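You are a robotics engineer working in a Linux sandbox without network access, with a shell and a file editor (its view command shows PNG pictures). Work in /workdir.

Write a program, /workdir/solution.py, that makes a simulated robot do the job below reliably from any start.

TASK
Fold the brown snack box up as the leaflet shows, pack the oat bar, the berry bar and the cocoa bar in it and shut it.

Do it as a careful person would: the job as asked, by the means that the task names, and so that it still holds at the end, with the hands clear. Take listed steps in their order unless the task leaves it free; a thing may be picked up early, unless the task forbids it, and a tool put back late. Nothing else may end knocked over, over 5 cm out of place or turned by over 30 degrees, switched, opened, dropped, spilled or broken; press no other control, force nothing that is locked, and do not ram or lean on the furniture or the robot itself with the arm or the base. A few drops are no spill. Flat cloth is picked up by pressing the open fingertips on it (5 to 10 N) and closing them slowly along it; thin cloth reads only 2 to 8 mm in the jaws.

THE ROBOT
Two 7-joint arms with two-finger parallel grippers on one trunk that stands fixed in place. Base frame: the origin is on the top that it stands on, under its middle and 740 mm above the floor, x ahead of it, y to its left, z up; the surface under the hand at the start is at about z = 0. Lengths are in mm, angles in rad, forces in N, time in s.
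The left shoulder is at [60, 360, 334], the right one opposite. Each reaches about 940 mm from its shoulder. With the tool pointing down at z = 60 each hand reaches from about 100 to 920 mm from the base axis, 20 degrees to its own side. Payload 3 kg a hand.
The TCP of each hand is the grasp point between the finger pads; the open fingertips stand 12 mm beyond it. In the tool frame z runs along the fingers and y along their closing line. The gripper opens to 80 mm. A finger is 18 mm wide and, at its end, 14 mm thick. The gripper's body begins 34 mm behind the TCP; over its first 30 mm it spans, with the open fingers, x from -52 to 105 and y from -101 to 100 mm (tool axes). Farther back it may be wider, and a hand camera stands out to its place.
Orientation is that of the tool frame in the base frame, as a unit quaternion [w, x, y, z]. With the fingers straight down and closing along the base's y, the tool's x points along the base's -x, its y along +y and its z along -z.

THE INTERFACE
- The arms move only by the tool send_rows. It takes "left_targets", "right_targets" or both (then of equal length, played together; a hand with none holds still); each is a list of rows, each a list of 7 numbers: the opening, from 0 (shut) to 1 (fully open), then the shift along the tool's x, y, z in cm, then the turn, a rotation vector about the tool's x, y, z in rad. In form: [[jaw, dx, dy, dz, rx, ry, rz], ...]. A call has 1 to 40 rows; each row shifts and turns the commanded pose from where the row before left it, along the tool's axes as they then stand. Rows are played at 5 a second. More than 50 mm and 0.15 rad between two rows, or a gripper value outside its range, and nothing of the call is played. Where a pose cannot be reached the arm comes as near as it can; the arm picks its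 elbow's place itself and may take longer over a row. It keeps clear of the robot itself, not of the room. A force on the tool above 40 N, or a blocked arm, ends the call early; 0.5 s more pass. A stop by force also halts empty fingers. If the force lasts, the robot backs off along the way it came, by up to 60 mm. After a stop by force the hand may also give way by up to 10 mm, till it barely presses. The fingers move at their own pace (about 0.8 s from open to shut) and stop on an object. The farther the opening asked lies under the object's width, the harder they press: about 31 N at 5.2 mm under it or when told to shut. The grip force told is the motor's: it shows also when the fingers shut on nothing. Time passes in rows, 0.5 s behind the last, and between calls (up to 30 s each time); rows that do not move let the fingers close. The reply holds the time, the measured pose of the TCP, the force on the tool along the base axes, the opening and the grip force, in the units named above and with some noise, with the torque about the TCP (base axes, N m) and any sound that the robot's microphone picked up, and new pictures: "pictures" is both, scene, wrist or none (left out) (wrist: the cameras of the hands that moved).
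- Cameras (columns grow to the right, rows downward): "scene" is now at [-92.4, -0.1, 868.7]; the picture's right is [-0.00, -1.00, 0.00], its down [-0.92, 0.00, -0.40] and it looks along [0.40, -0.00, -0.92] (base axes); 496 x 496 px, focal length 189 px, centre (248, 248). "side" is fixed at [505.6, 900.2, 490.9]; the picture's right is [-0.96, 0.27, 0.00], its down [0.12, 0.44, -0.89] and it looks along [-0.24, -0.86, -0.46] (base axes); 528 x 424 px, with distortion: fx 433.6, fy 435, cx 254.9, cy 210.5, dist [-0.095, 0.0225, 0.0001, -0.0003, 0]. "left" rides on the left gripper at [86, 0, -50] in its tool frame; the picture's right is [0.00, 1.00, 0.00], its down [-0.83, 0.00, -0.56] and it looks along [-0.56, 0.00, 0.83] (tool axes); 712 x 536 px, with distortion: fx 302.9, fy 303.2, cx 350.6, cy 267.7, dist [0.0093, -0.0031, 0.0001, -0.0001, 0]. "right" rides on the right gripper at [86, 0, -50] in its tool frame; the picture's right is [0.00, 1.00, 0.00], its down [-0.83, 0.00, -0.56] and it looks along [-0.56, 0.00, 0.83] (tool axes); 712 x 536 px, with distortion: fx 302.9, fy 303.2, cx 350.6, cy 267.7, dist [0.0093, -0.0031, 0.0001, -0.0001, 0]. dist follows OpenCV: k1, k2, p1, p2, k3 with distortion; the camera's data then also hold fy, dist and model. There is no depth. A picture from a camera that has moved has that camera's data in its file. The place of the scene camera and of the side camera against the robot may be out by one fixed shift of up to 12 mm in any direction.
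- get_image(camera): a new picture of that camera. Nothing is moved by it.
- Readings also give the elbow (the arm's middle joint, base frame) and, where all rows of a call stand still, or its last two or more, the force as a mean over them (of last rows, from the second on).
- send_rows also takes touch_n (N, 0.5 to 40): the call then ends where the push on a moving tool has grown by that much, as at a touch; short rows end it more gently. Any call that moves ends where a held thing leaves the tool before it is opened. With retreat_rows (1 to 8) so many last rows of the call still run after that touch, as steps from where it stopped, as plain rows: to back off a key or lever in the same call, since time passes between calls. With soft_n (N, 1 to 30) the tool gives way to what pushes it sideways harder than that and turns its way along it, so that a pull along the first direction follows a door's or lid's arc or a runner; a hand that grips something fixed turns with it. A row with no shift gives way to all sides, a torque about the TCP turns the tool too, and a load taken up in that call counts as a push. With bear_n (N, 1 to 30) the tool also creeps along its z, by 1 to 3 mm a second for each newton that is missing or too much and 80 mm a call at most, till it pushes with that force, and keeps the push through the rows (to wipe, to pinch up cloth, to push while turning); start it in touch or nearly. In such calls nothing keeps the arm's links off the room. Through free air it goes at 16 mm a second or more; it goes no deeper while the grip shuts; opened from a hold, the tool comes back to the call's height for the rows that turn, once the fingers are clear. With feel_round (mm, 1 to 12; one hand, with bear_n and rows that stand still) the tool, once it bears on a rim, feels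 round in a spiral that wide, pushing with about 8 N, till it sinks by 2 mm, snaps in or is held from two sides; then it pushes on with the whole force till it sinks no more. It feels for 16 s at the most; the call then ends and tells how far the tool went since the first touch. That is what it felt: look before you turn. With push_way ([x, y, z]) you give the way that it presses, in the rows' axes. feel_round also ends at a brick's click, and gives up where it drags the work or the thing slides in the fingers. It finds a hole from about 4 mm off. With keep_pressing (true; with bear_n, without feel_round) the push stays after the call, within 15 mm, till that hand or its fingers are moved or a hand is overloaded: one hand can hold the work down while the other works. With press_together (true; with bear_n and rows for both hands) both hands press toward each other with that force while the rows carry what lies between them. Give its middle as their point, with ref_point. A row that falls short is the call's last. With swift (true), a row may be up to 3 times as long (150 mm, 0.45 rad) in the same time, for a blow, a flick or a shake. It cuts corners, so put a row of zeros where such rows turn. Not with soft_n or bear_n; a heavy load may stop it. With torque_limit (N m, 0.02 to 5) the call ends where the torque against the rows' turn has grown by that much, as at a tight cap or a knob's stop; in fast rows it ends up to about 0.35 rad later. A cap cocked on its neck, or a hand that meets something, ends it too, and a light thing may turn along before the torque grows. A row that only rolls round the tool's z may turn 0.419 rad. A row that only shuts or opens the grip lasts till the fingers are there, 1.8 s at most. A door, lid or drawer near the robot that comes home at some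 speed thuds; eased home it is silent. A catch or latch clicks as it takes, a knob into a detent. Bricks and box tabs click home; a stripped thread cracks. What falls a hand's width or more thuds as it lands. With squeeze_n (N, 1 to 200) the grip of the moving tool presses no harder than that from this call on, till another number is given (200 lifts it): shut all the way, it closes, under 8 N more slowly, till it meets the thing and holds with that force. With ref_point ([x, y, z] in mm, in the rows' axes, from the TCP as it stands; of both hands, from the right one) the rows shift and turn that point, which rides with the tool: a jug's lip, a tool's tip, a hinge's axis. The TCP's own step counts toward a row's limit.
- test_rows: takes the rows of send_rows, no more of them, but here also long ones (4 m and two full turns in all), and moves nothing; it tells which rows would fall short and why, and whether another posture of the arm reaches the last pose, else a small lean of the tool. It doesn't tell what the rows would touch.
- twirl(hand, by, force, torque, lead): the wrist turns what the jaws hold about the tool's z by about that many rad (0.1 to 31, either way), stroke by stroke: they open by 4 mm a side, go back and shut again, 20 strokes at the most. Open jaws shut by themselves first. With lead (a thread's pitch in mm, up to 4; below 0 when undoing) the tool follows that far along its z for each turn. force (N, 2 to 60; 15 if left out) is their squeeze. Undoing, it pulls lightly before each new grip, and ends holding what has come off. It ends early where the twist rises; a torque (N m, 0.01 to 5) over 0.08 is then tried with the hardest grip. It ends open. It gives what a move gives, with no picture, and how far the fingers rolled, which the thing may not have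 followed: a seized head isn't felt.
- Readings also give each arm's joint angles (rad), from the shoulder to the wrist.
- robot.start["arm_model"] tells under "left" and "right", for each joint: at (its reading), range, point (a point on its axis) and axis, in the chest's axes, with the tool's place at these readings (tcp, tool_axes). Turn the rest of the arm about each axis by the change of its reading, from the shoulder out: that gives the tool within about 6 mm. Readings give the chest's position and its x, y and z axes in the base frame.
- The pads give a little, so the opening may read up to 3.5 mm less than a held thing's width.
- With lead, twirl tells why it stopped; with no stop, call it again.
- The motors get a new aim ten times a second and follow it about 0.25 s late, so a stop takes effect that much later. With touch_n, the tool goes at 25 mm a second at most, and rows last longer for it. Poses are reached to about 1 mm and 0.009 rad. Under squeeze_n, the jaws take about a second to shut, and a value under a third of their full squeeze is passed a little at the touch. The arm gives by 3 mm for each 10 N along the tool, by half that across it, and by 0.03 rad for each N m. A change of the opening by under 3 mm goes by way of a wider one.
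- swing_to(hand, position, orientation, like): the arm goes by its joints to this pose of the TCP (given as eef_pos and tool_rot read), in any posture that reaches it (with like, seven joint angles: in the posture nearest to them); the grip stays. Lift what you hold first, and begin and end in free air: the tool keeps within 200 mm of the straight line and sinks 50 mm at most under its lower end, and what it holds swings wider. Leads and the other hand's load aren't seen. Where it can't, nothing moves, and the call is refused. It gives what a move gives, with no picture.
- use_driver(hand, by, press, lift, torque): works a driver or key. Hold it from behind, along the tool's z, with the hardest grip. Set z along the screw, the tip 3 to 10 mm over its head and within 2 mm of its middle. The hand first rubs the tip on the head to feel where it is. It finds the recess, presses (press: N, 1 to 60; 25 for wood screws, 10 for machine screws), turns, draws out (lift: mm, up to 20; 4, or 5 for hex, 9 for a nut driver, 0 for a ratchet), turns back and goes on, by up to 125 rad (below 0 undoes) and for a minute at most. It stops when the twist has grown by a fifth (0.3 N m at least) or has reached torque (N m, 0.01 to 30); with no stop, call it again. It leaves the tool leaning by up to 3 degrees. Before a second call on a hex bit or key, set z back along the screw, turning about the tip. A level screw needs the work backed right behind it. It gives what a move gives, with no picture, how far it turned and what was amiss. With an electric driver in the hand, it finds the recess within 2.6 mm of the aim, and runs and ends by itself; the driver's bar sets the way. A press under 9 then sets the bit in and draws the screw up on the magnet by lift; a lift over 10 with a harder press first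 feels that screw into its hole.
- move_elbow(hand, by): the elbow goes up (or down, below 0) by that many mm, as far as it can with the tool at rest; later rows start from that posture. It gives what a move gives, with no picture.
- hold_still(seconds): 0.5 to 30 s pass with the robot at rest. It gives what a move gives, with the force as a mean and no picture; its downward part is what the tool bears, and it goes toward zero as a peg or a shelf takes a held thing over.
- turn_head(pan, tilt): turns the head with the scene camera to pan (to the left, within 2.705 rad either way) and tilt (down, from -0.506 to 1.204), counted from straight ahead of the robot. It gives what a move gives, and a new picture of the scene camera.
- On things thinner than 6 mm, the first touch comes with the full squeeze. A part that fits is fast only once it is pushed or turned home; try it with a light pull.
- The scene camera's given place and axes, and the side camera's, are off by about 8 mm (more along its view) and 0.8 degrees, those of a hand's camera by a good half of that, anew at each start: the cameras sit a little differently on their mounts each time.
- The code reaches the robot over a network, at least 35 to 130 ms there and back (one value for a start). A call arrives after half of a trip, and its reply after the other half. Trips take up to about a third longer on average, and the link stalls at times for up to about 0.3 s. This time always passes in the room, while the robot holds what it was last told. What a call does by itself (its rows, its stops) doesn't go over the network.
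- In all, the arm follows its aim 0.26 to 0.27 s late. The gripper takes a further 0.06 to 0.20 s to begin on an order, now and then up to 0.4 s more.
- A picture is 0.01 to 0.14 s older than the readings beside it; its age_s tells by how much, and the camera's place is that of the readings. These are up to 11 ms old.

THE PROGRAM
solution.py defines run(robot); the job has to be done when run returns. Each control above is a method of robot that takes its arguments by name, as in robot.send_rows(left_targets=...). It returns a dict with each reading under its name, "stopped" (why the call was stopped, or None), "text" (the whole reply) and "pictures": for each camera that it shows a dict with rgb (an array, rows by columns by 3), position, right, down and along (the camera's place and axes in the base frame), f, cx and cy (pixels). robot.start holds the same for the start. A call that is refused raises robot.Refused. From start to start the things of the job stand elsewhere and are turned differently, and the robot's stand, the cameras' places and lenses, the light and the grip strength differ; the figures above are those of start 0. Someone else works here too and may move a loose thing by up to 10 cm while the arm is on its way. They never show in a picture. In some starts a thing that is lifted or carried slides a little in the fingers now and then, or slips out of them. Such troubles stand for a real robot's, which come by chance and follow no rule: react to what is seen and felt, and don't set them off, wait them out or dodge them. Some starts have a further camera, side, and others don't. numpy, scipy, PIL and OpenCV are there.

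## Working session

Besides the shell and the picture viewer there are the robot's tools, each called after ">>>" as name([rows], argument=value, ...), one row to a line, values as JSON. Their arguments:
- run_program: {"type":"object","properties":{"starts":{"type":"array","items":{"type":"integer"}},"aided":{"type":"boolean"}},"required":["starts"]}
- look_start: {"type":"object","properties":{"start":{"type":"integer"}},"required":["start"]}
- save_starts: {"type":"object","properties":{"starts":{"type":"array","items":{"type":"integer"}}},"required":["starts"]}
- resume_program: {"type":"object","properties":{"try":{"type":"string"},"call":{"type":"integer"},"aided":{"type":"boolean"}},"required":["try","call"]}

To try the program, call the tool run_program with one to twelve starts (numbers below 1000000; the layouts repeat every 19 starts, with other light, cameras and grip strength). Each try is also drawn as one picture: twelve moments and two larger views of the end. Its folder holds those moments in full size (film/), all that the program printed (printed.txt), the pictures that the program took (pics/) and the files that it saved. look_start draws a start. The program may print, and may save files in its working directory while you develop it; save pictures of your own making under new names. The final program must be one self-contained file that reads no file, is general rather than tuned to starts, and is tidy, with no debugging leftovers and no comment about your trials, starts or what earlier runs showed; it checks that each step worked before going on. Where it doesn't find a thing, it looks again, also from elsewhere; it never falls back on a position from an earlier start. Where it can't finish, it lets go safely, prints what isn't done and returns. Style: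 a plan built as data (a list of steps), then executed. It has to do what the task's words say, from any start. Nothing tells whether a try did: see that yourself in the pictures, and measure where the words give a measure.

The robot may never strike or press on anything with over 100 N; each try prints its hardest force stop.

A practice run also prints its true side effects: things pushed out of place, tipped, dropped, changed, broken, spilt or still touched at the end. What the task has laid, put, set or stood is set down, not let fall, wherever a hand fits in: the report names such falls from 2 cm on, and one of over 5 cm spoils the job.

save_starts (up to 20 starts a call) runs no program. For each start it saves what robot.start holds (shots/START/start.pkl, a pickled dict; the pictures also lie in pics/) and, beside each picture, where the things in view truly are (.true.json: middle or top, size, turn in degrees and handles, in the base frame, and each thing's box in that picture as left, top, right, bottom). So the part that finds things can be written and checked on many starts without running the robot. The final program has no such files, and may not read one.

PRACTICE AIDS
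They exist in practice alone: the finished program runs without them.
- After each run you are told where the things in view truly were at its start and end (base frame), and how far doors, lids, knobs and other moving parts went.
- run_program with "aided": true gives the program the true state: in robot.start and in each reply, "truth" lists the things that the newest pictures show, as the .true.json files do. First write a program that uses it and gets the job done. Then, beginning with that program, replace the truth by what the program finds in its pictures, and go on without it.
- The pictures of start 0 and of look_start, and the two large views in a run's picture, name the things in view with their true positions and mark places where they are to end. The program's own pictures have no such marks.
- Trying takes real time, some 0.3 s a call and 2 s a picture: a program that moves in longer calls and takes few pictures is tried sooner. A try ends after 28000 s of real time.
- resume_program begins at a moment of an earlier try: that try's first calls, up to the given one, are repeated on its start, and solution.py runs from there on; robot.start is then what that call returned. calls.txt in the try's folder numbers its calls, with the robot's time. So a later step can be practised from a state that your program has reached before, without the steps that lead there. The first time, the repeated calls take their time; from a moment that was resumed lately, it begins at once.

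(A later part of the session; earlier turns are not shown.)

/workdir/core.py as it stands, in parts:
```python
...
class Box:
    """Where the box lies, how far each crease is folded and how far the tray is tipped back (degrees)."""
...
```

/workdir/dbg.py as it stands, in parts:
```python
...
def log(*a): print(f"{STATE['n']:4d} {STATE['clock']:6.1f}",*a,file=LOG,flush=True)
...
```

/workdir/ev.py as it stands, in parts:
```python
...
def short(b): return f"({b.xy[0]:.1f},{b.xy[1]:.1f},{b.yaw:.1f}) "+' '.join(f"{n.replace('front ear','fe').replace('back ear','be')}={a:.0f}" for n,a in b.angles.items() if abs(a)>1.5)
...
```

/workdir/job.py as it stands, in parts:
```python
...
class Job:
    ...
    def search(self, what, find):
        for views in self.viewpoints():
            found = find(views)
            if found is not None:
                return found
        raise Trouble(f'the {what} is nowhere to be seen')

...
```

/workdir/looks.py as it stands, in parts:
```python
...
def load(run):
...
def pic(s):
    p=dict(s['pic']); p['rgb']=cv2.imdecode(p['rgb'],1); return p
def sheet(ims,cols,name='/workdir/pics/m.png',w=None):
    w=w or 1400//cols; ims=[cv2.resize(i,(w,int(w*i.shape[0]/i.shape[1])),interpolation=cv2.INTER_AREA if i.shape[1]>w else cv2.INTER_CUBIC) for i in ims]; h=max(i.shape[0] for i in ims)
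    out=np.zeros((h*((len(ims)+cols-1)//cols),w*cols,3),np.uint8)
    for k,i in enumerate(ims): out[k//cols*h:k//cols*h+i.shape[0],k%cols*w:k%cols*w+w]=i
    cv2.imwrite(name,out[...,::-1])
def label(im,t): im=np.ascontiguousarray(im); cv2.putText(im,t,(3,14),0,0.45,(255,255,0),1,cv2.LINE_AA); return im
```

View /workdir/runs/101_start62/film.png

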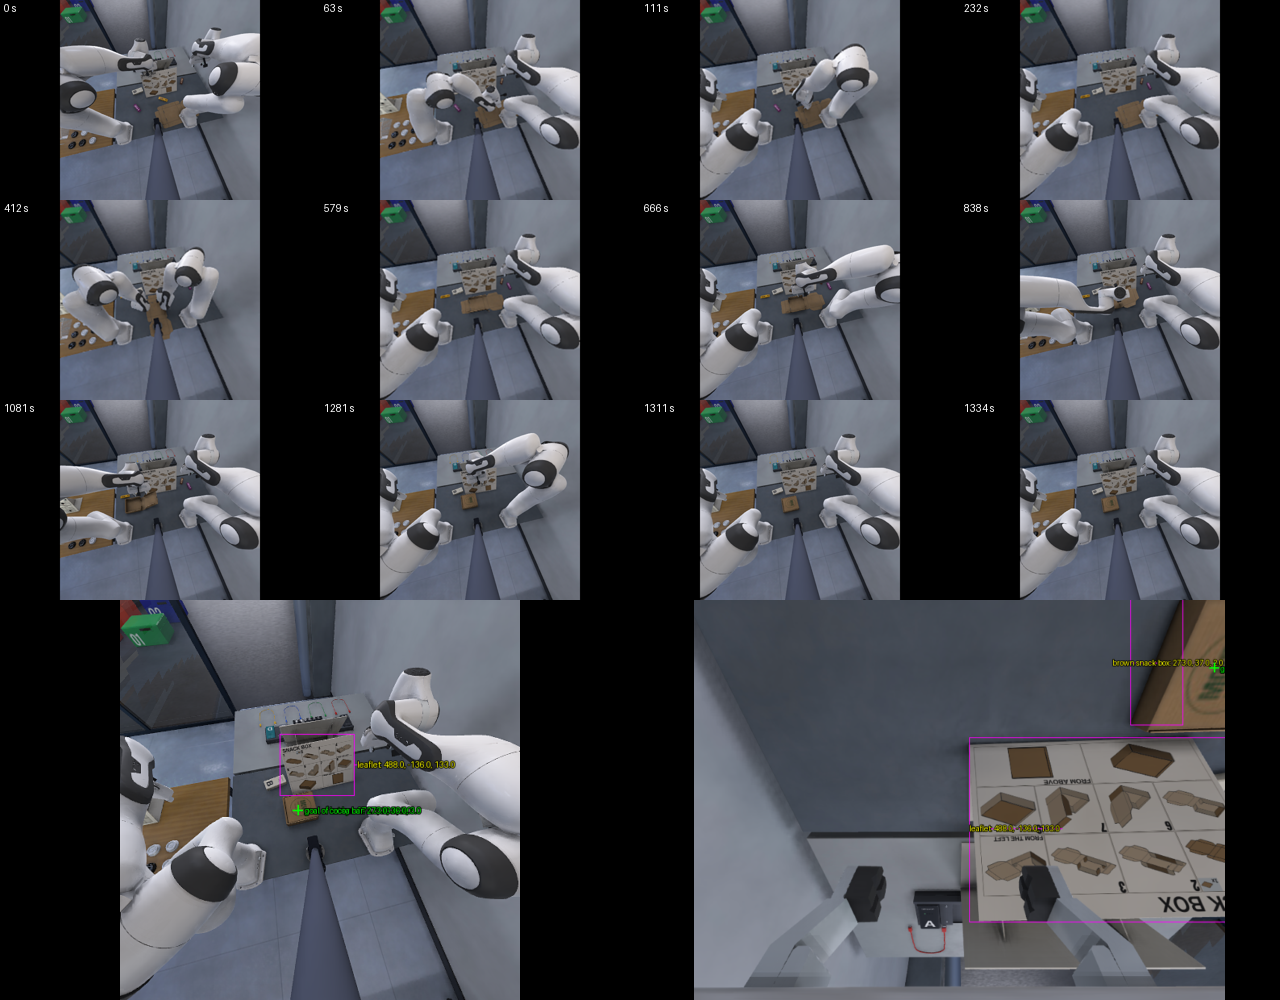

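```bash
cd /workdir && awk '$1>=492 && $1<=510' runs/101_start60/log.txt | cut -c1-260 | sed -E 's/side\+=[0-9]+ side-=[0-9]+ //; s/ +/ /g' | head -40; echo; awk '$1>=660 && $1<=676' runs/101_start60/log.txt | cut -c1-260 | sed -E 's/side\+=[0-9]+ side-=[0-9]+ //; s/ +/ /g'; echo;  awk '$1>=707 && $1<=716' runs/101_start60/log.txt | cut -c1-260 | sed -E 's/side\+=[0-9]+ side-=[0-9]+ //; s/ +/ /g'
```

```text
 492 946.5 fit_box [91] (297.7,231.7,0.1) fe+=86 fe-=81 be+=85 be-=83 front=84 top=80 inner=84 back=29 lid=-2 flap=60 wing+=95 wing-=2 err [-0.5 -0.5] 0.1 front ear--8 front-5 top-6 inner-8 [77. 77.] 0.4s
 492 946.5 begin 21 l[30,-245,180,-30] bo8 ea21
 493 951.9 swing l [ 35.8 -222. 123.1] F [-0.5 -0.6 -0.5] w 79.8
 494 951.9 fit_box [92] (297.6,231.8,-0.1) fe+=86 fe-=81 be+=85 be-=83 front=84 top=80 inner=84 back=30 lid=-2 flap=60 wing+=95 wing-=2 err [-0.4 -0.2] -0.1 front ear--8 front-5 top-6 inner-8 [86. 82.] 0.3s
 495 954.2 send_ l [ 37.4 -238.1 57.8] F [ 0.7 1. -1.1] w 79.8
 496 955.3 send_ l [ 37.5 -244.1 24.4] F [ 0.2 0.2 -0.2] w 79.8
 497 957.7 send_ l [ 37.8 -244.3 17.9] F [0.1 2.9 7.7] w 79.8 bear_n=7
 498 958.5 send_ l [ 37.8 -244.3 17.7] F [-4. 3.4 15.5] w 79.8
 499 960.0 send_ l [ 37.9 -244.3 17.6] F [-7. 6.9 24.8] w 79.8 bear_n=25
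 499 960.0 begin 25 r[210,1]
 500 961.2 send_ r [-86.1 -49.8 85.6] F [0.2 0.1 0.1] w 2.0
 501 963.5 swing r [-117.6 -136.5 81.4] F [-0.1 -0.7 -0.1] w 0.0 stopped (right hand): the held thing left the tool; the commanded pose is now the measured one
 501 963.5 swing off [-0.12, 0.14, 0.11, -0.21, -0.02, 0.02, 0.7]
 501 963.5 !! TROUBLE the right arm was stopped: stopped (right hand): the held thing left the tool; the commanded pose is now the measured one
 502 964.4 send_ r [-116.9 -136.2 85.4] F [-0.7 -0.8 1.2] w 0.0
 503 965.2 send_ l [ 38. -245.5 18. ] F [-1.6 -1.4 2.8] w 79.8
 504 966.4 send_ l [ 37.9 -244.2 84.5] F [0.8 0.2 1.6] w 79.8
 505 969.0 swing l [ 37.7 -144.1 144.8] F [ 0. -0.4 -0.3] w 79.8
 506 971.9 swing l [-18.1 298.7 380.2] F [ 0.1 0.4 -0.5] w 79.8
 507 974.8 swing r [ 33. -609.7 369.6] F [ 0.3 -0.2 -0.6] w 0.0
 507 974.8 begin 89 l[180]
 508 978.0 swing l [ -11.3 -140.6 249.4] F [-0.2 1.1 0. ] w 79.8
 510 978.0 fit_box [93, 94] None true (261.1,224.5,7.0) floor=34 fe+=90 fe-=90 be+=85 be-=84 front=89 top=86 inner=93 back=34 lid=-2 flap=59 wing+=95 [201. 99.] 7.4s
 510 978.0 fit_box [93, 94] None true (261.1,224.5,7.0) floor=34 fe+=90 fe-=90 be+=85 be-=84 front=89 top=86 inner=93 back=34 lid=-2 flap=59 wing+=95 [240. 123.] 7.3s
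 510 978.0 find_box [93, 94] None true (261.1,224.5,7.0) floor=34 fe+=90 fe-=90 be+=85 be-=84 front=89 top=86 inner=93 back=34 lid=-2 flap=59 wing+=95 [240. 123.] 11.1s
 510 978.0 begin 119 l[90]

 660 1359.0 swing r [ 14.3 -411.5 369.7] F [-0.3 -1. -0.9] w 80.0
 663 1359.0 find_bar [141, 142, 143] berry [308.5 579.5 0. 0.2] err [ 3.5 -0.5 0. ] 0.2 1.2s
 663 1359.0 begin 21 l[308,579,0,180,0] jo21
 664 1362.4 send_ l [-28.6 497.1 379.9] F [-0.3 0. 0.2] w 52.0
 665 1364.8 swing l [ -0.1 546.1 88.9] F [-0.7 -0.4 -0.3] w 52.0
 666 1364.8 find_bar [144] berry [309.9 579.2 0. 0.2] err [ 2.1 -0.2 0. ] 0.2 0.4s
 667 1366.4 send_ l [ 0.9 545.8 58.8] F [-0.3 0.6 -1.6] w 52.0
 668 1368.6 send_ l [ 1.7 545.7 19.1] F [ 0.9 0.1 -0.3] w 52.0 touch_n=4
 669 1370.3 send_ l [ 1.7 545.7 19.1] F [ 0.4 -0.6 0.2] w 35.5 squeeze_n=16
 670 1371.7 send_ l [ 1.1 545.4 84.5] F [-0.2 -0.5 -0.1] w 34.8
 671 1373.4 swing l [ 1.2 545.4 84.3] F [ 0. 0.2 -0.5] w 0.0 stopped (left hand): the held thing left the tool; the commanded pose is now the measured one
 671 1373.4 swing off [-0.35, 0.07, -0.18, 0.01, -0.07, -0.08, 0.44]
 671 1373.4 !! TROUBLE the left arm was stopped: stopped (left hand): the held thing left the tool; the commanded pose is now the measured one
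 672 1374.8 send_ l [ 1.2 545.4 84.3] F [-0.6 1.1 0.2] w 46.3 squeeze_n=200
 673 1377.7 swing l [-29.1 496.6 380. ] F [-0.3 0.2 0.2] w 46.3
 673 1377.7 begin 107 r[180]
 674 1380.4 swing r [ 58.1 0.3 249.6] F [ 0.1 -0.1 0.3] w 80.0
 676 1380.4 fit_box [145, 146] (312.3,33.3,0.4) fe+=85 fe-=84 be+=84 be-=89 front=89 top=102 inner=84 back=25 lid=4 flap=50 wing+=93 wing-=89 err [-1.1 0.6] -0.1 front ear--6 back ear-+5 top+16 inner-9 back-5 lid+6 [163. 161.] 0.6s

 707 1425.4 find_bar [152, 153, 154] cocoa [ 486.8 -391.1 0. 99.1] err [ 5. -1.1 0. ] -0.9 2.0s
 707 1425.4 begin 61 r[487,-391,0,279,0]
 708 1429.9 send_ r [ 14.1 -411. 370.2] F [-0.5 -0.2 0.5] w 52.1
 709 1433.1 swing r [ 171.2 -425.4 176.7] F [0.4 0.4 0.3] w 52.1
 710 1433.1 find_bar [155] cocoa [ 486.3 -387.4 0. 99.5] err [ 1.2 -0.9 0. ] -0.5 0.5s
 711 1435.3 send_ r [ 170.5 -422. 58.6] F [-0.8 -0.1 0.2] w 52.1
 712 1437.6 send_ r [ 170.5 -421.8 19.6] F [-0.1 0.3 -0.6] w 52.1 touch_n=4
 713 1440.2 send_ r [ 170.4 -421.7 19.5] F [ 0.3 -1.1 0.4] w 0.4 squeeze_n=16
 713 1440.2 !! TROUBLE the cocoa bar is not in the fingers
 714 1441.7 send_ r [ 170.4 -421.7 19.5] F [-0.2 0.2 0.7] w 46.5 squeeze_n=200
 715 1442.7 send_ r [ 170.1 -422.3 85.6] F [ 0.5 -0.5 0.8] w 46.5
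 715 1442.7 begin 130 r[270]
 716 1444.3 send_ r [ 170.2 -422. 85.6] F [ 0.2 0.4 -0.1] w 79.9
```

```bash
cd /workdir && cat > lv.sh <<'E'
# lv.sh RUN FROM TO : compact log between call numbers
awk -v a=$2 -v b=$3 '$1>=a && $1<=b' runs/$1/log.txt | grep -v "swing off" | sed -E 's/side\+=[0-9]+ side-=[0-9]+ //; s/stopped in row/STOP/; s/\(the readings.*//; s/the force on the tool//; s/send_ //; s/ +/ /g; s/front ear/fe/g; s/back ear/be/g' | cut -c1-${4:-200}
E
sh lv.sh 101_start60 727 775 230
```

```text
 727 1461.6 find_bar [161] cocoa [ 388.1 -364.2 0. 98.9] err [-2. -1.6 0. ] -0.1 0.4s
 728 1463.8 r [ 73.2 -397.9 59.5] F [-0.5 -0.1 0.3] w 52.1
 729 1466.1 r [ 72.8 -397.8 20.1] F [-0.6 -1.4 1.6] w 52.1 touch_n=4
 730 1467.7 r [ 73. -397.8 20.2] F [-0.1 0.9 3. ] w 35.7 squeeze_n=16
 731 1470.1 r [ 72.3 -397.9 182.5] F [-0.7 0.2 -0.9] w 35.4
 732 1472.1 swing r [ 107.2 -263.1 204.3] F [ 0.5 -0.4 0. ] w 35.4
 733 1473.6 swing r [ 81.3 -108.2 222. ] F [-0.6 0.5 0. ] w 35.4
 734 1475.3 swing r [-12.3 38.4 235.6] F [ 0.1 -0.5 -1.3] w 35.4
 735 1476.5 swing r [ 0.3 38.3 185.7] F [ 0.4 0.2 -1.1] w 35.6
 736 1478.6 r [-0.3 38.6 46.9] F [ 0.1 0.3 -0.8] w 35.6
 737 1480.1 r [-0.3 38.9 34.3] F [0.9 0.5 1.6] w 35.6 touch_n=3
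 738 1481.7 r [-0.4 38.8 34.4] F [0. 0.1 0.2] w 47.4 squeeze_n=200
 739 1482.7 r [ 0.2 37.5 84. ] F [ 0.1 -0.4 0.2] w 47.4
 739 1482.7 begin 103 r[180]
 740 1484.4 r [ 0.4 37.8 83.9] F [-0.3 -0.3 0. ] w 79.9
 741 1486.4 swing r [ 57.7 -0.3 239.1] F [-1.1 0.6 0.3] w 79.9
 742 1486.4 fit_box [162] (304.9,31.8,2.4) fe+=84 fe-=84 be+=114 be-=113 front=90 top=102 inner=84 back=17 lid=2 flap=49 wing+=94 wing-=91 err [ -1.1 -23.4] -0.1 fe+-5 fe--5 be++29 be-+29 top+16 inner-9 [170. 136.] 1.7s
 742 1486.4 find_bar [162] cocoa [313.1 71.9 3. 180.2] err [ 0.1 -0.1 0. ] -0.8 0.6s
 742 1486.4 == STEP 21 shut real 1448 cpu 361
 742 1486.4 begin 37 l[-89,0,90,45,1]
 743 1493.1 swing r [ 7.1 -411.2 369.5] F [-0.1 -0.1 0.4] w 79.9
 744 1494.3 l [ -3.6 498.9 380.1] F [ 0.5 0.9 -0.2] w 39.9
 745 1498.0 swing l [-88.8 -0.2 84.9] F [-1. -0.5 -0.8] w 39.9
 746 1498.0 fit_box [163] (304.9,43.5,2.7) fe+=84 fe-=84 be+=107 be-=113 front=90 top=102 inner=84 back=18 lid=2 flap=49 wing+=93 wing-=91 err [ -0.6 -11.7] 0.1 fe+-5 fe--5 be++22 be-+29 top+16 inner-9 [76. 65.] 0.7s
 747 1500.2 l [-89.5 0.7 45.4] F [ 0.2 -0.1 1.4] w 39.9
 748 1501.7 l [-89.6 0.8 45.5] F [-0.2 0.7 0.7] w 2.4
 749 1502.7 l [-78.3 -6.5 45.6] F [ 1. -0.8 1.9] w 2.4
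 750 1503.9 l [-89.1 0.5 45.6] F [-0.4 0.3 -1.1] w 40.1
 751 1504.8 l [-90.5 -0.5 85.2] F [-0.6 -0.1 -0.5] w 40.1
 752 1504.8 fit_box [164] (312.5,34.7,0.5) fe+=85 fe-=85 be+=106 be-=113 front=90 top=102 inner=84 back=20 lid=2 flap=49 wing+=92 wing-=91 err [ -1.1 -10.3] 0.3 be++21 be-+29 top+16 inner-9 [96. 72.] 0.3s
 752 1504.8 begin 13 r[0,180,10] jo18 ta13
 753 1509.5 swing l [-29. 495.6 380.5] F [0.7 0.3 1.1] w 40.1
 754 1511.8 swing r [ 2.3 -363.8 119.2] F [-0.5 0. 0.6] w 79.9
 754 1511.8 begin 14 l[20] jo14
 755 1513.0 l [-28.8 495.5 380.3] F [ 0.3 -0.7 0.7] w 0.1
 756 1515.7 swing l [ 20.1 153.8 131.2] F [-0.4 -0.4 0.2] w 0.1
 758 1515.7 fit_box [165, 166] (312.8,45.1,0.1) fe+=85 fe-=85 be+=104 be-=112 front=91 top=102 inner=85 back=18 lid=2 flap=49 wing+=93 wing-=94 err [-0.8 -0. ] 0.0 fe+-5 be++20 be-+28 top+15 inner-8 lid+5 flap-10 [357. 284.] 0.6s
 758 1515.7 !! TROUBLE the box is not where it was
 759 1520.3 swing l [-32.1 484.8 380.2] F [-0. -0.5 -0.9] w 0.1
 759 1520.3 begin 97 r[150]
 760 1523.7 swing r [ 50.3 -159.1 248.9] F [ 0.1 0.6 -0.1] w 79.9
 762 1523.7 fit_box [167, 168] (312.6,46.2,0.1) fe+=83 fe-=84 be+=103 be-=88 front=87 top=101 inner=85 back=16 lid=-3 flap=55 wing+=92 wing-=90 err [-1.1 1.3] 0.0 fe+-6 fe--6 be++19 top+15 inner-8 [217. 214.] 6.2s
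 762 1523.7 begin 37 r[-89,0,-90,45,1]
 763 1533.1 r [ 50.6 -160.5 248.8] F [ 0.2 0.5 -0.7] w 40.1
 764 1535.7 swing r [-88.7 0.3 84.9] F [ 0.3 0.3 -0.7] w 40.1
 765 1535.7 fit_box [169] (312.4,46.6,-0.0) fe+=83 fe-=84 be+=103 be-=88 front=87 top=101 inner=85 back=16 lid=-3 flap=55 wing+=92 wing-=90 err [-1.2 1.6] -0.2 fe+-7 fe--6 be++19 top+15 inner-8 [79. 78.] 0.3s
 766 1537.3 r [-90.1 -0.2 44.9] F [-0. 0.4 0.6] w 40.1
 767 1538.5 r [-89.1 -0.8 44.9] F [ 0.5 -0.4 0.1] w 2.4
 768 1539.3 r [-86.1 -13.9 44.8] F [ 0. -0.4 1.5] w 2.4
 769 1540.6 r [-89.6 -0.2 44.7] F [ 0. -0.6 0. ] w 40.6
 770 1541.4 r [-90.1 -1.1 84.6] F [ 0. -0.2 -0.4] w 40.6
 771 1541.4 fit_box [170] (313.0,33.3,0.1) fe+=83 fe-=84 be+=104 be-=88 front=87 top=102 inner=85 back=16 lid=-3 flap=55 wing+=92 wing-=90 err [-0.6 1.7] -0.2 fe+-7 fe--6 be++19 top+15 inner-8 [80. 80.] 0.3s
 771 1541.4 !! TROUBLE there is no room for both hands
 771 1541.4 begin 131 r[270]
 772 1544.0 r [-87. -1.1 84.3] F [ 0.1 0.5 -0.6] w 80.0
 773 1546.0 swing r [ 0.2 -74.6 249.4] F [-0.5 0.5 0.8] w 80.0
 775 1546.0 fit_box [171, 172] (312.5,32.4,0.2) fe+=82 fe-=83 be+=103 be-=88 front=86 top=101 inner=85 back=17 lid=-3 flap=55 wing+=93 wing-=90 err [-1.2 0.8] -0.1 fe+-7 fe--6 be++19 top+15 inner-8 [201. 198.] 5.1s
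 775 1546.0 !! TROUBLE there is no room for both hands
 775 1546.0 begin 130 r[270]
```

```bash
cd /workdir && sh lv.sh 101_start62 23 46 200; echo; sh lv.sh 101_start62 183 194; echo;  sh lv.sh 101_start62 230 241; echo; sh lv.sh 101_start62 655 720 230
```

```text
 23 33.7 find_leaflet [6, 7, 8] (array([ 515.8, -145.9]), np.float64(-0.16491675823547403)) err [ 1.8 -7.9] -0.2 1.1s
 23 33.7 == STEP 2 calibrate real 40 cpu 11
 23 33.7 fit_box [6, 7, 8] (107.8,-200.5,5.7) err [ 1. -5.6] 0.2 [101. 101.] 0.3s
 23 33.7 find_box [6, 7, 8] (107.8,-200.5,5.7) err [ 1. -5.6] 0.2 [101. 101.] 1.9s
 23 33.7 begin 46 l[0]
 24 42.2 swing l [ 92.5 16.6 273.3] F [ 0.5 -1. 0.1] w 79.9
 25 42.2 begin 54 l[90]
 26 46.0 swing l [89. 92. 69.] F [ 0.1 -0. -0.4] w 79.9
 27 46.0 begin 55 l[180]
 28 47.9 l [89.6 92.5 84.8] F [ 0.6 -0.5 1. ] w 79.9
 29 50.2 swing l [117.8 14.3 199.1] F [ 0.2 -0.3 -0.3] w 79.9
 30 50.2 begin 30 l[270]
 30 50.2 REFUSED swing_to it found no way there; nothing moved
 31 57.9 swing l [100.7 -87.2 129. ] F [-0. 0.5 -0.2] w 79.9
 31 57.9 REFUSED swing_to it found no way there; nothing moved
 32 59.2 l [100.6 -88.5 108.8] F [-0.5 0.1 0.7] w 79.9 left hand out of reach, approached as far as the arm can: row 3 (row 3: the arm would meet the robot's body; short by 8.0 mm and 0.0 rad)
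 32 59.2 REFUSED swing_to it found no way there; nothing moved
 33 60.2 l [100.7 -88.5 109. ] F [ 0.1 1.1 -0.3] w 79.9 left hand out of reach, approached as far as the arm can: row 1 (row 1: the arm would meet the robot's body; short by 8.0 mm and 0.0 rad)
 33 60.2 REFUSED swing_to it found no way there; nothing moved
 34 61.1 l [100.7 -88.5 108.9] F [-0.7 -0.7 -0.4] w 79.9 left hand out of reach, approached as far as the arm can: row 1 (row 1: the arm would meet the robot's body; short by 6.0 mm and 0.0 rad)
 34 61.1 REFUSED swing_to it found no way there; nothing moved
 35 62.0 l [100.8 -88.5 108.9] F [0.1 0.2 0.7] w 79.9 left hand out of reach, approached as far as the arm can: row 1 (row 1: the arm would meet the robot's body; short by 6.0 mm and 0.0 rad)
 35 62.0 REFUSED swing_to it found no way there; nothing moved
 36 62.9 l [100.8 -88.5 108.9] F [ 1.3 -0.1 0.5] w 79.9 left hand out of reach, approached as far as the arm can: row 1 (row 1: the arm would meet the robot's body; short by 7.0 mm and 0.0 rad)
 36 62.9 REFUSED swing_to it found no way there; nothing moved
 37 63.8 l [100.8 -88.5 108.9] F [-0.6 0.9 -0.8] w 79.9 left hand out of reach, approached as far as the arm can: row 1 (row 1: the arm would meet the robot's body; short by 8.0 mm and 0.0 rad)
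 37 63.8 REFUSED swing_to it found no way there; nothing moved
 38 64.7 l [100.8 -88.5 108.9] F [ 0.9 -0.4 -0.9] w 79.9 left hand out of reach, approached as far as the arm can: row 1 (row 1: the arm would meet the robot's body; short by 7.0 mm and 0.0 rad)
 38 64.7 REFUSED swing_to it found no way there; nothing moved
 39 65.7 l [100.8 -88.5 108.9] F [-0.2 0.7 0.6] w 79.9 left hand out of reach, approached as far as the arm can: row 1 (row 1: the arm would meet the robot's body; short by 7.0 mm and 0.0 rad)
 39 65.7 REFUSED swing_to it found no way there; nothing moved
 40 66.6 l [100.8 -88.5 108.9] F [-1.1 -0.4 0. ] w 79.9 left hand out of reach, approached as far as the arm can: row 1 (row 1: the arm would meet the robot's body; short by 7.0 mm and 0.0 rad)
 40 66.6 !! TROUBLE no free way for the left arm
 41 67.9 swing l [100.7 -88.6 168.1] F [-0.4 -0.2 -0.2] w 79.9
 42 72.1 swing l [244.3 709.1 380. ] F [-0.3 0.4 -0.9] w 79.9
 45 72.1 fit_box [12, 13, 14] (107.8,-198.5,5.7) err [ 1.3 -3.5] 0.2 [101. 101.] 0.3s
 45 72.1 find_box [12, 13, 14] (107.8,-198.5,5.7) err [ 1.3 -3.5] 0.2 [101. 101.] 2.0s
 45 72.1 begin 48 l[0]
 46 79.7 swing l [ 91.9 16.8 273.9] F [ 0.1 -1.7 -1. ] w 79.9

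 183 370.3 swing r [60.1 59.5 81.9] F [-0.1 0.1 -0.6] w 79.9
 185 370.3 fit_box [48, 49] (211.1,-33.2,-90.0) side+=79 err [1. 0.1] -0.0 [228. 226.] 0.4s
 186 372.8 r [59.6 60.7 21.7] F [ 0.8 -0.8 0. ] w 79.9
 187 375.0 r [60. 61.1 15.2] F [ 1.9 -1.5 5.9] w 79.9 bear_n=7
 188 375.8 r [60. 61.1 15.1] F [ 2.4 -1.7 15.3] w 79.9
 189 377.3 r [59.9 61.1 15. ] F [ 6.5 -0.8 25.2] w 79.9 bear_n=25
 190 378.5 l [-145.5 65.3 18.5] F [-0.8 0.9 0. ] w 0.2
 191 380.5 l [-145.4 64.3 13.5] F [-0.5 -0.5 3.6] w 0.2 bear_n=3
 192 381.5 l [-142.3 64.3 13.4] F [0. 0.1 0.3] w 0.2 bear_n=17 STOP 3 (right hand): passed its limit at 40 N 
 192 381.5 !! TROUBLE the left hand was stopped: STOP 3 (right hand): passed its limit at 40 N 
 193 382.7 l [-142.5 64.7 83.8] F [-0.2 -0.2 0.3] w 0.2
 194 383.5 r [60.5 60.5 22.2] F [ 0.5 0.2 -0.2] w 79.9

 230 456.6 l [-16.1 0.2 249.7] F [ 0.3 -0.3 -0.1] w 0.0
 231 458.9 swing l [-126.1 131.6 82.1] F [ 0.6 -0.6 0.2] w 0.0
 231 458.9 begin 12 r[50,0,0,0] jo12
 232 461.5 swing r [49.7 -0.3 82.4] F [ 0.6 -0. -1.2] w 79.9
 234 461.5 fit_box [56, 57] (211.0,-33.5,-89.9) err [0. 0.4] -0.2 [226. 223.] 0.4s
 235 463.8 r [50.1 2. 21.9] F [ 0.8 -1.2 0.1] w 79.9
 236 466.0 r [49.9 2. 15.2] F [ 0.5 -1.4 6.1] w 79.9 bear_n=7
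 237 466.8 r [49.9 2.1 15.1] F [ 2.5 -1.1 14. ] w 79.9
 238 468.3 r [49.9 2.1 15.1] F [ 3.7 -1.1 16.1] w 79.9 bear_n=14
 239 469.7 l [-123.8 131.5 28.9] F [-0.3 0.3 0. ] w 0.0
 240 473.8 l [-57.6 118.9 27.3] F [-0.1 0.5 0.3] w 0.0 STOP 18 (right hand): passed its limit at 40 N 
 240 473.8 !! TROUBLE the left hand was stopped: STOP 18 (right hand): passed its limit at 40 N 
 241 475.3 l [-57. 118. 84.4] F [ 0.6 -0.2 -0.1] w 0.0

 656 1231.4 fit_box [129, 130] (314.5,35.8,0.1) fe+=81 fe-=82 be+=86 be-=86 front=90 top=78 inner=81 back=28 lid=-2 flap=59 wing+=93 wing-=93 err [0.5 0.8] 0.1 fe+-8 fe--8 top-9 inner-11 [306. 288.] 0.6s
 657 1234.7 l [ 18.7 107.6 47. ] F [-0. -0.1 0.5] w 0.2
 658 1235.8 r [ 3.8 -359.3 56.8] F [-0.1 -0.3 -0.1] w 79.8
 659 1244.2 r [ 2.8 -81.6 72.5] F [-0.4 -0.5 1.5] w 79.8
 660 1245.8 l [ 23.6 156.2 132.3] F [-0.1 0.6 -0.9] w 0.2
 661 1247.0 r [ 1.3 -69.3 63.5] F [ 1.1 -0.9 0.8] w 79.8
 663 1247.0 fit_box [131, 132] (314.0,40.3,0.3) fe+=81 fe-=82 be+=86 be-=86 front=90 top=77 inner=81 back=90 lid=63 flap=61 wing+=92 wing-=93 err [ 0.6 -0.9] -0.0 fe+-8 fe--8 top-10 inner-11 [249. 237.] 7.0s
 664 1255.7 r [ 2.2 -69.4 62.9] F [ 0.1 -1.6 1.8] w 79.8
 665 1256.7 l [ 19.4 102.8 121.5] F [-0.6 -1. -0.1] w 0.2
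 666 1258.9 l [ 16.6 83. 104.5] F [-0.9 4.2 0.2] w 0.2
 667 1259.8 r [ 2.1 -69.7 62.6] F [ 0.3 -4.7 5.9] w 79.8
 668 1260.8 l [19.6 87.3 96.5] F [1.1 3.6 1.2] w 0.2
 669 1261.6 r [ 1.6 -68. 59.6] F [ 1.5 -5.5 3.5] w 79.9
 670 1262.6 l [20. 90.4 88.5] F [-1. 3.6 1.8] w 0.2
 671 1263.4 r [ 1.2 -67.1 57.2] F [-0.3 -3.6 3.8] w 79.9
 672 1264.5 l [19.9 91.5 80.1] F [0.6 5. 2.1] w 0.2
 673 1265.3 r [ 0.2 -66.6 55.3] F [-0. -2.9 2.1] w 79.6
 674 1266.3 l [18.5 92.9 70.5] F [0.9 3. 0.4] w 0.2
 675 1267.3 r [ 1.5 -66.1 51.5] F [-2.1 -3.7 4.1] w 79.9
 676 1268.5 l [ 19. 106.7 75.9] F [-0.2 0. -0.7] w 0.2
 677 1269.9 r [ 2.3 -64.7 41.2] F [-1. 0.1 1.9] w 79.9
 678 1271.0 l [ 18.6 105.9 118.2] F [0.2 0.4 0.1] w 0.2
 680 1274.8 r [ 4. -94.2 151.4] F [ 0.3 -0.6 -0.8] w 79.5
 681 1278.4 swing l [-32.5 489.9 380.1] F [ 0.6 -0.2 -0.3] w 0.2
 681 1278.4 begin 108 r[180]
 682 1280.5 swing r [ 58.3 -127.8 249.5] F [ 0.5 0.4 -0.4] w 79.5
 684 1280.5 fit_box [133, 134] (314.4,41.8,0.2) fe+=81 fe-=82 be+=85 be-=85 front=88 top=77 inner=81 back=88 lid=86 flap=62 wing+=92 wing-=93 err [ 0.1 -0.3] 0.2 fe+-9 fe--8 top-10 inner-11 lid-7 flap-24 [236. 236.] 5.1s
 684 1280.5 == STEP 22 make_way_for_leaflet real 1226 cpu 242
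 684 1280.5 begin 65 l[0] ea13
 685 1288.5 swing r [ 14. -419.4 369.8] F [ 0.5 -0.1 -0.5] w 79.5
 686 1289.9 l [-32.9 487.9 379.6] F [0.1 0.5 0.6] w 79.9
 687 1293.3 swing l [162.2 119.6 262.3] F [-0.9 -0.1 0.1] w 79.9
 688 1294.8 swing l [101.8 -0.3 111.5] F [ 0.1 -0.6 -0.4] w 79.9
 689 1294.8 fit_box [135] (308.3,38.3,1.5) fe+=81 fe-=82 be+=85 be-=85 front=88 top=77 inner=81 back=88 lid=86 flap=62 wing+=92 wing-=93 err [-5.9 -4. ] 1.5 fe+-9 fe--8 top-10 inner-11 lid-7 flap-24 [60. 58.] 0.3s
 689 1294.8 !! TROUBLE the box is not where it was
 689 1294.8 begin 66 l[0] ea18
 690 1296.5 swing l [102.1 0.1 111.8] F [ 0.6 -0.5 -1. ] w 79.9
 691 1296.5 fit_box [136] (308.2,38.5,1.5) fe+=81 fe-=82 be+=85 be-=85 front=88 top=77 inner=81 back=88 lid=86 flap=62 wing+=92 wing-=93 err [-5.9 -3.8] 1.5 fe+-9 fe--8 top-10 inner-11 lid-7 flap-24 [65. 64.] 0.3s
 692 1300.2 l [104.9 0.7 51.3] F [ 0.4 -0.1 0.3] w 79.9 touch_n=5
 693 1302.0 l [61.7 -1.3 51.9] F [ 0.2 1.1 -0.1] w 79.9
 694 1302.8 l [68.1 -1.2 52. ] F [ 0.6 0.4 -0.4] w 79.9
 695 1303.8 l [ 67.5 0.3 121.6] F [ 0.1 -0.2 -0.1] w 79.9
 695 1303.8 begin 133 l[180]
 696 1306.3 swing l [ 58.1 -1.8 249.8] F [0. 0.6 0.3] w 79.9
 698 1306.3 fit_box [137, 138] (274.2,36.5,1.5) fe+=81 fe-=82 be+=84 be-=85 front=86 top=77 inner=81 back=87 lid=87 flap=65 wing+=92 wing-=93 err [ 1. -0.8] 0.3 fe+-8 fe--8 be+-5 top-10 inner-11 lid-7 flap-21 [225. 225.] 0.6s
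 698 1306.3 == STEP 23 put_leaflet_back real 1244 cpu 245
 699 1310.6 swing l [ 18.2 493.2 380.4] F [-0.2 1.2 -0.5] w 79.9
 702 1310.6 find_leaflet [139, 140, 141] (array([ 517.7, -140.7]), np.float64(-0.5833035649256735)) err [ 1.7 -2.7] 0.4 1.1s
 702 1310.6 begin 223 r[-1] ah11 ea-16
 703 1313.8 r [ 44.7 -416.2 369.8] F [-0.9 -0.3 0.2] w 63.4
 704 1316.8 swing r [ 302. -186. 315.3] F [0.3 0.1 0.5] w 63.4
 706 1316.8 find_leaflet [142, 143] (array([ 518.4, -141.6]), np.float64(-0.5896333428519435)) err [ 2.4 -3.6] 0.4 1.1s
 707 1321.9 r [ 268.8 -184.3 252.8] F [-0.3 0.3 0.7] w 63.4 touch_n=4
 708 1322.9 r [ 279.2 -184.7 247.5] F [-0.4 0.9 -0.2] w 23.6
 709 1323.9 r [ 278.7 -184.8 247.4] F [-0.6 0.3 0.4] w 2.8
 710 1325.9 r [ 246.6 -180.3 249.4] F [ 0.9 -0.1 -1.8] w 2.8
 711 1327.3 r [ 246.7 -180.2 248.9] F [0.5 0.8 0.7] w 64.0
 712 1328.1 r [ 235.3 -180.2 254.6] F [-0.4 -0.4 -0.5] w 64.0
 713 1329.6 r [ 269.5 -180.2 316.8] F [-0.8 0.5 -0.3] w 64.0
 714 1330.4 r [ 268.8 -181.9 340.2] F [ 1.1 -1.3 0.5] w 64.0
 715 1333.2 swing r [ 44.9 -415.6 370.3] F [-0.2 0.7 -0.1] w 64.0
 718 1333.2 find_leaflet [144, 145, 146] (array([ 490.1, -138.4]), np.float64(2.0914297551009042)) err [ 2.1 -2.4] 0.1 1.1s
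 718 1333.2 == STEP 24 withdraw real 1269 cpu 251
 718 1333.2 == END
```

```bash
cd /workdir && cat looks.py | head -40; cat ev.py; cat ev2.py; ls runs/101_start60 runs/101_start60/film | head -40
```

```text
import pickle,cv2,numpy as np
def load(run):
    f=open(f'/workdir/runs/{run}/looks.pkl','rb'); shots={}; calls=[]; step=''
    try:
        while True:
            r=pickle.load(f)
            if r[0]=='shot': shots[r[1]]={'camera':r[2],'pic':r[3],'readings':r[4]}
            else:
                calls.append(dict(zip(('fn','ids','args','out','truth','step','n'),r[1:])))
                for i in r[2]:
                    if i in shots: shots[i].setdefault('step',r[6])
    except (EOFError,pickle.UnpicklingError): pass
    return shots,calls
def pic(s):
    p=dict(s['pic']); p['rgb']=cv2.imdecode(p['rgb'],1); return p
def sheet(ims,cols,name='/workdir/pics/m.png',w=None):
    w=w or 1400//cols; ims=[cv2.resize(i,(w,int(w*i.shape[0]/i.shape[1])),interpolation=cv2.INTER_AREA if i.shape[1]>w else cv2.INTER_CUBIC) for i in ims]; h=max(i.shape[0] for i in ims)
    out=np.zeros((h*((len(ims)+cols-1)//cols),w*cols,3),np.uint8)
    for k,i in enumerate(ims): out[k//cols*h:k//cols*h+i.shape[0],k%cols*w:k%cols*w+w]=i
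    cv2.imwrite(name,out[...,::-1])
def label(im,t): im=np.ascontiguousarray(im); cv2.putText(im,t,(3,14),0,0.45,(255,255,0),1,cv2.LINE_AA); return im
import sys,glob,time
from looks import *
exec(''.join(open('/workdir/'+f).read() for f in('core.py','arms.py','ways.py','eyes.py')))
np.set_printoptions(suppress=True,precision=2,linewidth=200)
RUNS='100_start22 100_start24 100_start25 100_start26 100_start38 092_start20 092_start42 092_start46 092_start54 090_start23 090_start27 090_start35 090_start36 086_start21'.split()
def short(b): return f"({b.xy[0]:.1f},{b.xy[1]:.1f},{b.yaw:.1f}) "+' '.join(f"{n.replace('front ear','fe').replace('back ear','be')}={a:.0f}" for n,a in b.angles.items() if abs(a)>1.5)
class Rec:
    def __init__(s,run):
        s.run=run; s.shots,s.calls=load(run); s.arms=Arms.__new__(Arms); s.arms.room=Room(); s.eyes=Eyes(s.arms)
        c=s.first('find_leaflet'); s.views(c['ids'])
    def cal(s): s.eyes.mounts=pickle.load(open('off.pkl','rb')).get(s.run) or pickle.load(open(f'runs/{s.run}/mounts.pkl','rb')); s.eyes.table_end=s.first('find_wall')['out']+(32 if s.run<'101' else 0); s.eyes.offsets=dict(s.eyes.mounts); s.eyes.slack=.2
    def know(s,c): s.arms.room.box=Box(**c['truth']['box']); s.arms.room.easel=c['truth']['easel']
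    def first(s,fn): return next(c for c in s.calls if c['fn']==fn)
    def view(s,i):
        sh=s.shots[i]; s.arms.reply=sh['readings']; s.arms.jaw={h:s.arms.width(h)/80 for h in OTHER}; v=s.eyes.view(sh['camera'],pic(sh)); v.id=i; return v
    def views(s,ids): return [s.view(i) for i in ids]
def draw(v,pieces,signal='card',reach=3,z=2,mask=True):
    im=cv2.resize(v.picture['rgb'],None,fx=z,fy=z,interpolation=cv2.INTER_CUBIC)
    if mask:
        m=cv2.resize(np.uint8(v.robot<3000),None,fx=8*z,fy=8*z,interpolation=cv2.INTER_NEAREST)[:im.shape[0],:im.shape[1]]; cv2.drawContours(im,cv2.findContours(m,1,2)[0],-1,(0,200,255),1)
    if pieces:
        e=v.edges(pieces,signal,reach); R,t=(np.array([p[i] for p in pieces])[e.piece] for i in(1,2)); P=(R@e.local[...,None])[...,0]+t
        for px,f,c in zip(v.project(P)[0],e.free,e.contrast): cv2.circle(im,tuple(np.int32((px+.5)*z-.5)),max(1,z-0),((0,255,0) if c>.5 else (255,0,0)) if f else ((255,255,0) if c>.5 else (255,0,255)),-1)
    return label(im,str(getattr(v,'id','')))
from ev import *
OFF=pickle.load(open('off.pkl','rb')); rng=np.random.default_rng(0)
def err(b,t,names):
    return np.array([norm(b.outline([n])-t.outline([n])).max() for n in names])
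def test(run,only=None,show=False):
    r=Rec(run); r.cal(); ims=[]; rows=[]
    for c in r.calls:
        if c['fn']!='fit_box' or not c['ids'] or (only and c['ids'][0] not in only): continue
        V=r.views(c['ids']); b=Box(**c['args'][0]); T=Box(**c['truth']['box']); panels=tuple(p for p in (c['args'][1] if len(c['args'])>1 else ()) if p!='floor'); exp=c['args'][2] if len(c['args'])>2 else None
        if exp and 'inner' in exp and exp['inner']>60: panels=('front',); exp={'front':89,'top':87,'inner':92}
        if panels==('back','lid'): b=b.folded({'back':30,'lid':0})
        if panels==('back','lid','flap'): panels=('lid','flap'); b=b.folded({'back':90,'lid':62})
        b=b.moved(b.xy+rng.normal(0,1,2),b.yaw+rng.normal(0,.3)); t=time.time(); f=(r.eyes.fit_box(V,b,panels,exp,.9) or print('global',end=' ') or r.eyes.find_box(V,b,panels,exp)) if V[-1].camera=='scene' else r.eyes.fit_box(V,b,panels,exp); t=time.time()-t; D=r.eyes.debug
        tag=f"{run[-2:]} {c['step'][:16]:16s} {c['ids'][0]:3d} {''.join(v.camera[0] for v in V):2s}"
        if f is None: print(tag,'NONE',np.round(D[:4]),D[4],'was off',(T.xy-b.xy).round(),round(T.yaw-b.yaw))
        else:
            d=T.local(np.r_[f.xy,0])[:2]; dy=f.yaw-T.yaw; da={n:round(f.angles[n]-T.angles[n]) for n in PANELS if abs(f.angles[n]-T.angles[n])>(3.5 if n in panels and 'ear' not in n else 12) and n not in('top','inner') and not(n=='flap' and T.angles['lid']>85)}; k=sum(f.angles[n]-T.angles[n] for n in('front','top','inner')); da.update({'chain':round(k)} if abs(k)>12 else {})
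            rows.append((len(V),V[0].camera[0],*d,dy,D[1]/D[0],t))
            if only or norm(d)>2.5 or abs(dy)>1 or da or D[1]/D[0]<.8: print(tag,d.round(1),round(dy,1),da,np.round(D[:4]),D[4],f'{t:.1f}s')
        if show: ims+=[draw(v,box_pieces(f or T),z=1,mask=False) for v in V if v.camera!='scene']
    if not only:
        for cam in 'lr':
            A=np.array([x[2:] for x in rows if x[1]==cam]); print('  ',run,cam,len(A),'mean',A.mean(0),'std',A.std(0)[:3])
    return ims
if __name__=='__main__':
    for run in sys.argv[1:]: test(run)
runs/101_start60:
calls.txt
film
film.png
log.txt
looks.pkl
mounts.pkl
pics
printed.txt
solution.py
state0.pkl
state1.pkl
state10.pkl
state11.pkl
state12.pkl
state13.pkl
state14.pkl
state15.pkl
state16.pkl
state17.pkl
state18.pkl
state19.pkl
state2.pkl
state20.pkl
state21.pkl
state3.pkl
state4.pkl
state5.pkl
state6.pkl
state7.pkl
state8.pkl
state9.pkl

runs/101_start60/film:
00_0s.png
01_100s.png
02_228s.png
03_479s.png
04_762s.png
05_979s.png
```

```bash
cd /workdir && cat > tr.py <<'E'
from ev import *
shots,calls=load(sys.argv[1]); a,b=int(sys.argv[2]),int(sys.argv[3])
for c in calls:
    if a<=c['n']<=b: print(c['n'],c['fn'],c['ids'],short(Box(**c['truth']['box'])).split(') ')[0]+')',{k:round(v) for k,v in c['truth']['box']['angles'].items() if k in('floor','back','lid','flap')},{k:np.round([*p,t]).astype(int).tolist() for k,(p,t) in c['truth']['bars'].items() if k!='battery'})
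E
python tr.py 101_start60 600 746; python - <<'E'
import sys; sys.path.insert(0,'/workdir')
from looks import *
s,c=load('101_start60'); sheet([label(pic(s[i])['rgb'],str(i)) for i in (156,161,162)],3)
E
```

```text
607 fit_box [126, 127] (306.3,232.1,-0.1) {'floor': 0, 'back': 30, 'lid': -2, 'flap': 54} {'oat': [400, 489, 0, -90, 0], 'berry': [277, 475, 0, -148, 0], 'cocoa': [487, -386, 0, -80, 0]}
611 fit_box [128] (306.2,232.2,0.0) {'floor': 0, 'back': 30, 'lid': -2, 'flap': 54} {'oat': [400, 489, 0, -90, 0], 'berry': [277, 475, 0, -148, 0], 'cocoa': [487, -386, 0, -80, 0]}
617 fit_box [129] (313.4,33.0,0.5) {'floor': 0, 'back': 30, 'lid': -2, 'flap': 54} {'oat': [400, 489, 0, -90, 0], 'berry': [277, 475, 0, -148, 0], 'cocoa': [487, -386, 0, -80, 0]}
621 find_bar [130, 131, 132] (313.0,33.0,0.0) {'floor': 0, 'back': 30, 'lid': -2, 'flap': 54} {'oat': [400, 489, 0, -90, 0], 'berry': [277, 475, 0, -148, 0], 'cocoa': [487, -386, 0, -80, 0]}
624 find_bar [133] (313.0,33.0,0.0) {'floor': 0, 'back': 30, 'lid': -2, 'flap': 54} {'oat': [400, 489, 0, -90, 0], 'berry': [277, 475, 0, -148, 0], 'cocoa': [487, -386, 0, -80, 0]}
638 fit_box [134] (313.4,32.8,0.5) {'floor': 0, 'back': 30, 'lid': -2, 'flap': 54} {'oat': [315, -28, 3, -180, 0], 'berry': [277, 475, 0, -148, 0], 'cocoa': [487, -386, 0, -80, 0]}
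638 find_bar [134] (313.4,32.8,0.5) {'floor': 0, 'back': 30, 'lid': -2, 'flap': 54} {'oat': [315, -28, 3, -180, 0], 'berry': [277, 475, 0, -148, 0], 'cocoa': [487, -386, 0, -80, 0]}
642 find_bar [135, 136, 137] (313.0,33.0,0.0) {'floor': 0, 'back': 30, 'lid': -2, 'flap': 54} {'oat': [315, -28, 3, -180, 0], 'berry': [277, 475, 0, -148, 0], 'cocoa': [487, -386, 0, -80, 0]}
645 find_bar [138] (313.0,33.0,0.0) {'floor': 0, 'back': 30, 'lid': -2, 'flap': 54} {'oat': [315, -28, 3, -180, 0], 'berry': [277, 475, 0, -148, 0], 'cocoa': [487, -386, 0, -80, 0]}
659 fit_box [139, 140] (313.4,32.8,0.5) {'floor': 0, 'back': 30, 'lid': -2, 'flap': 54} {'oat': [315, -28, 3, -180, 0], 'berry': [312, 579, 0, -180, 0], 'cocoa': [487, -386, 0, -80, 0]}
663 find_bar [141, 142, 143] (313.0,33.0,0.0) {'floor': 0, 'back': 30, 'lid': -2, 'flap': 54} {'oat': [315, -28, 3, -180, 0], 'berry': [312, 579, 0, -180, 0], 'cocoa': [487, -386, 0, -80, 0]}
666 find_bar [144] (313.0,33.0,0.0) {'floor': 0, 'back': 30, 'lid': -2, 'flap': 54} {'oat': [315, -28, 3, -180, 0], 'berry': [312, 579, 0, -180, 0], 'cocoa': [487, -386, 0, -80, 0]}
676 fit_box [145, 146] (313.4,32.8,0.5) {'floor': 0, 'back': 30, 'lid': -2, 'flap': 54} {'oat': [315, -28, 3, -180, 0], 'berry': [311, 580, 0, -179, 0], 'cocoa': [487, -386, 0, -80, 0]}
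680 find_bar [147, 148, 149] (313.0,33.0,0.0) {'floor': 0, 'back': 30, 'lid': -2, 'flap': 54} {'oat': [315, -28, 3, -180, 0], 'berry': [311, 580, 0, -179, 0], 'cocoa': [487, -386, 0, -80, 0]}
683 find_bar [150] (313.0,33.0,0.0) {'floor': 0, 'back': 30, 'lid': -2, 'flap': 54} {'oat': [315, -28, 3, -180, 0], 'berry': [311, 580, 0, -179, 0], 'cocoa': [487, -386, 0, -80, 0]}
703 fit_box [151] (313.4,32.8,0.5) {'floor': 0, 'back': 30, 'lid': -2, 'flap': 54} {'oat': [315, -28, 3, -180, 0], 'berry': [311, 8, 3, 0, 0], 'cocoa': [487, -386, 0, -80, 0]}
703 find_bar [151] (313.4,32.8,0.5) {'floor': 0, 'back': 30, 'lid': -2, 'flap': 54} {'oat': [315, -28, 3, -180, 0], 'berry': [311, 8, 3, 0, 0], 'cocoa': [487, -386, 0, -80, 0]}
707 find_bar [152, 153, 154] (313.0,33.0,0.0) {'floor': 0, 'back': 30, 'lid': -2, 'flap': 54} {'oat': [315, -28, 3, -180, 0], 'berry': [311, 8, 3, 0, 0], 'cocoa': [487, -386, 0, -80, 0]}
710 find_bar [155] (313.0,33.0,0.0) {'floor': 0, 'back': 30, 'lid': -2, 'flap': 54} {'oat': [315, -28, 3, -180, 0], 'berry': [311, 8, 3, 0, 0], 'cocoa': [487, -386, 0, -80, 0]}
720 fit_box [156, 157] (313.4,32.8,0.5) {'floor': 0, 'back': 30, 'lid': -2, 'flap': 54} {'oat': [315, -28, 3, -180, 0], 'berry': [311, 8, 3, 0, 0], 'cocoa': [390, -366, 0, -81, 0]}
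724 find_bar [158, 159, 160] (313.0,33.0,0.0) {'floor': 0, 'back': 30, 'lid': -2, 'flap': 54} {'oat': [315, -28, 3, -180, 0], 'berry': [311, 8, 3, 0, 0], 'cocoa': [390, -366, 0, -81, 0]}
727 find_bar [161] (313.0,33.0,0.0) {'floor': 0, 'back': 30, 'lid': -2, 'flap': 54} {'oat': [315, -28, 3, -180, 0], 'berry': [311, 8, 3, 0, 0], 'cocoa': [390, -366, 0, -81, 0]}
742 fit_box [162] (305.0,55.2,2.6) {'floor': 0, 'back': 16, 'lid': -2, 'flap': 54} {'oat': [309, -6, 3, -178, 0], 'berry': [304, 30, 3, 2, 0], 'cocoa': [313, 72, 3, 1, 0]}
742 find_bar [162] (305.0,55.2,2.6) {'floor': 0, 'back': 16, 'lid': -2, 'flap': 54} {'oat': [309, -6, 3, -178, 0], 'berry': [304, 30, 3, 2, 0], 'cocoa': [313, 72, 3, 1, 0]}
746 fit_box [163] (305.0,55.2,2.6) {'floor': 0, 'back': 16, 'lid': -2, 'flap': 54} {'oat': [309, -6, 3, -178, 0], 'berry': [304, 30, 3, 2, 0], 'cocoa': [313, 72, 3, 1, 0]}
```

View /workdir/pics/m.png

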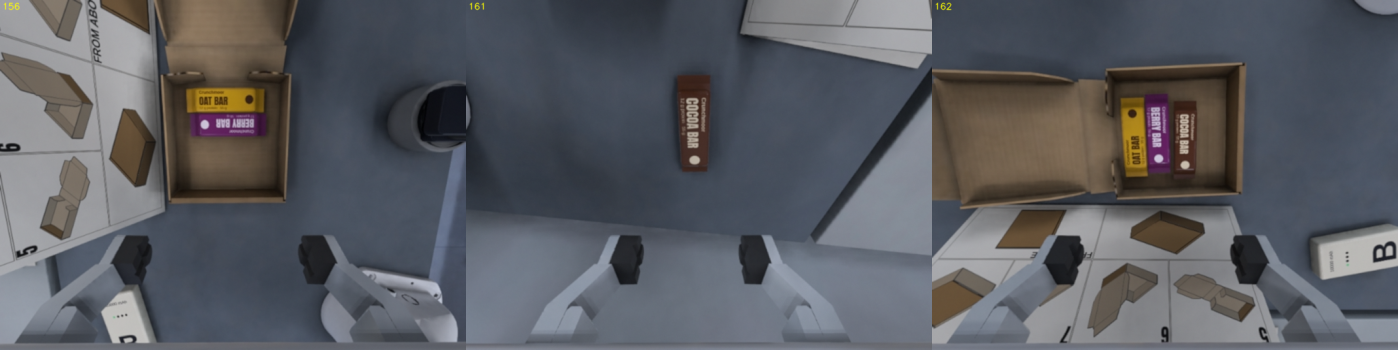

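```bash
cd /workdir && cat > st2.py <<'E'
import re,sys,glob,numpy as np
rows=[]
for run in sys.argv[1:]:
  for f in sorted(glob.glob(f'runs/{run}*/log.txt')):
    for l in open(f):
        m=re.search(r'^ *(\d+).*fit_box (\[[^]]*\]) \(.*err \[ *(\S+) +(\S+) *\] (\S+) (.*?)\[ *([\d.]+) +([\d.]+) *\]',l)
        if m: rows.append((f.split('/')[1][-9:],int(m[1]),m[2].count(',')+1,float(m[3]),float(m[4]),float(m[5]),float(m[8])/float(m[7]),float(m[7]),m[6]))
E=np.array([r[3:7] for r in rows]); print(len(E),'median abs',np.median(abs(E[:,:3]),0),'95%',np.percentile(abs(E[:,:3]),95,0).round(1),'ratio pct',np.percentile(E[:,3],[1,5,25]).round(2))
for r in rows:
    if r[6]<.9 or np.hypot(r[3],r[4])>3.2 or abs(r[5])>1.3: print(*r[:6],round(r[6],2),r[7],r[8].replace('front ear','fe').replace('back ear','be')[:60])
E
python st2.py 101
```

```text
Traceback (most recent call last):
  File "/workdir/st2.py", line 8, in <module>
    E=np.array([r[3:7] for r in rows]); print(len(E),'median abs',np.median(abs(E[:,:3]),0),'95%',np.percentile(abs(E[:,:3]),95,0).round(1),'ratio pct',np.percentile(E[:,3],[1,5,25]).round(2))
                                                                                ~^^^^^^
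IndexError: too many indices for array: array is 1-dimensional, but 2 were indexed
```

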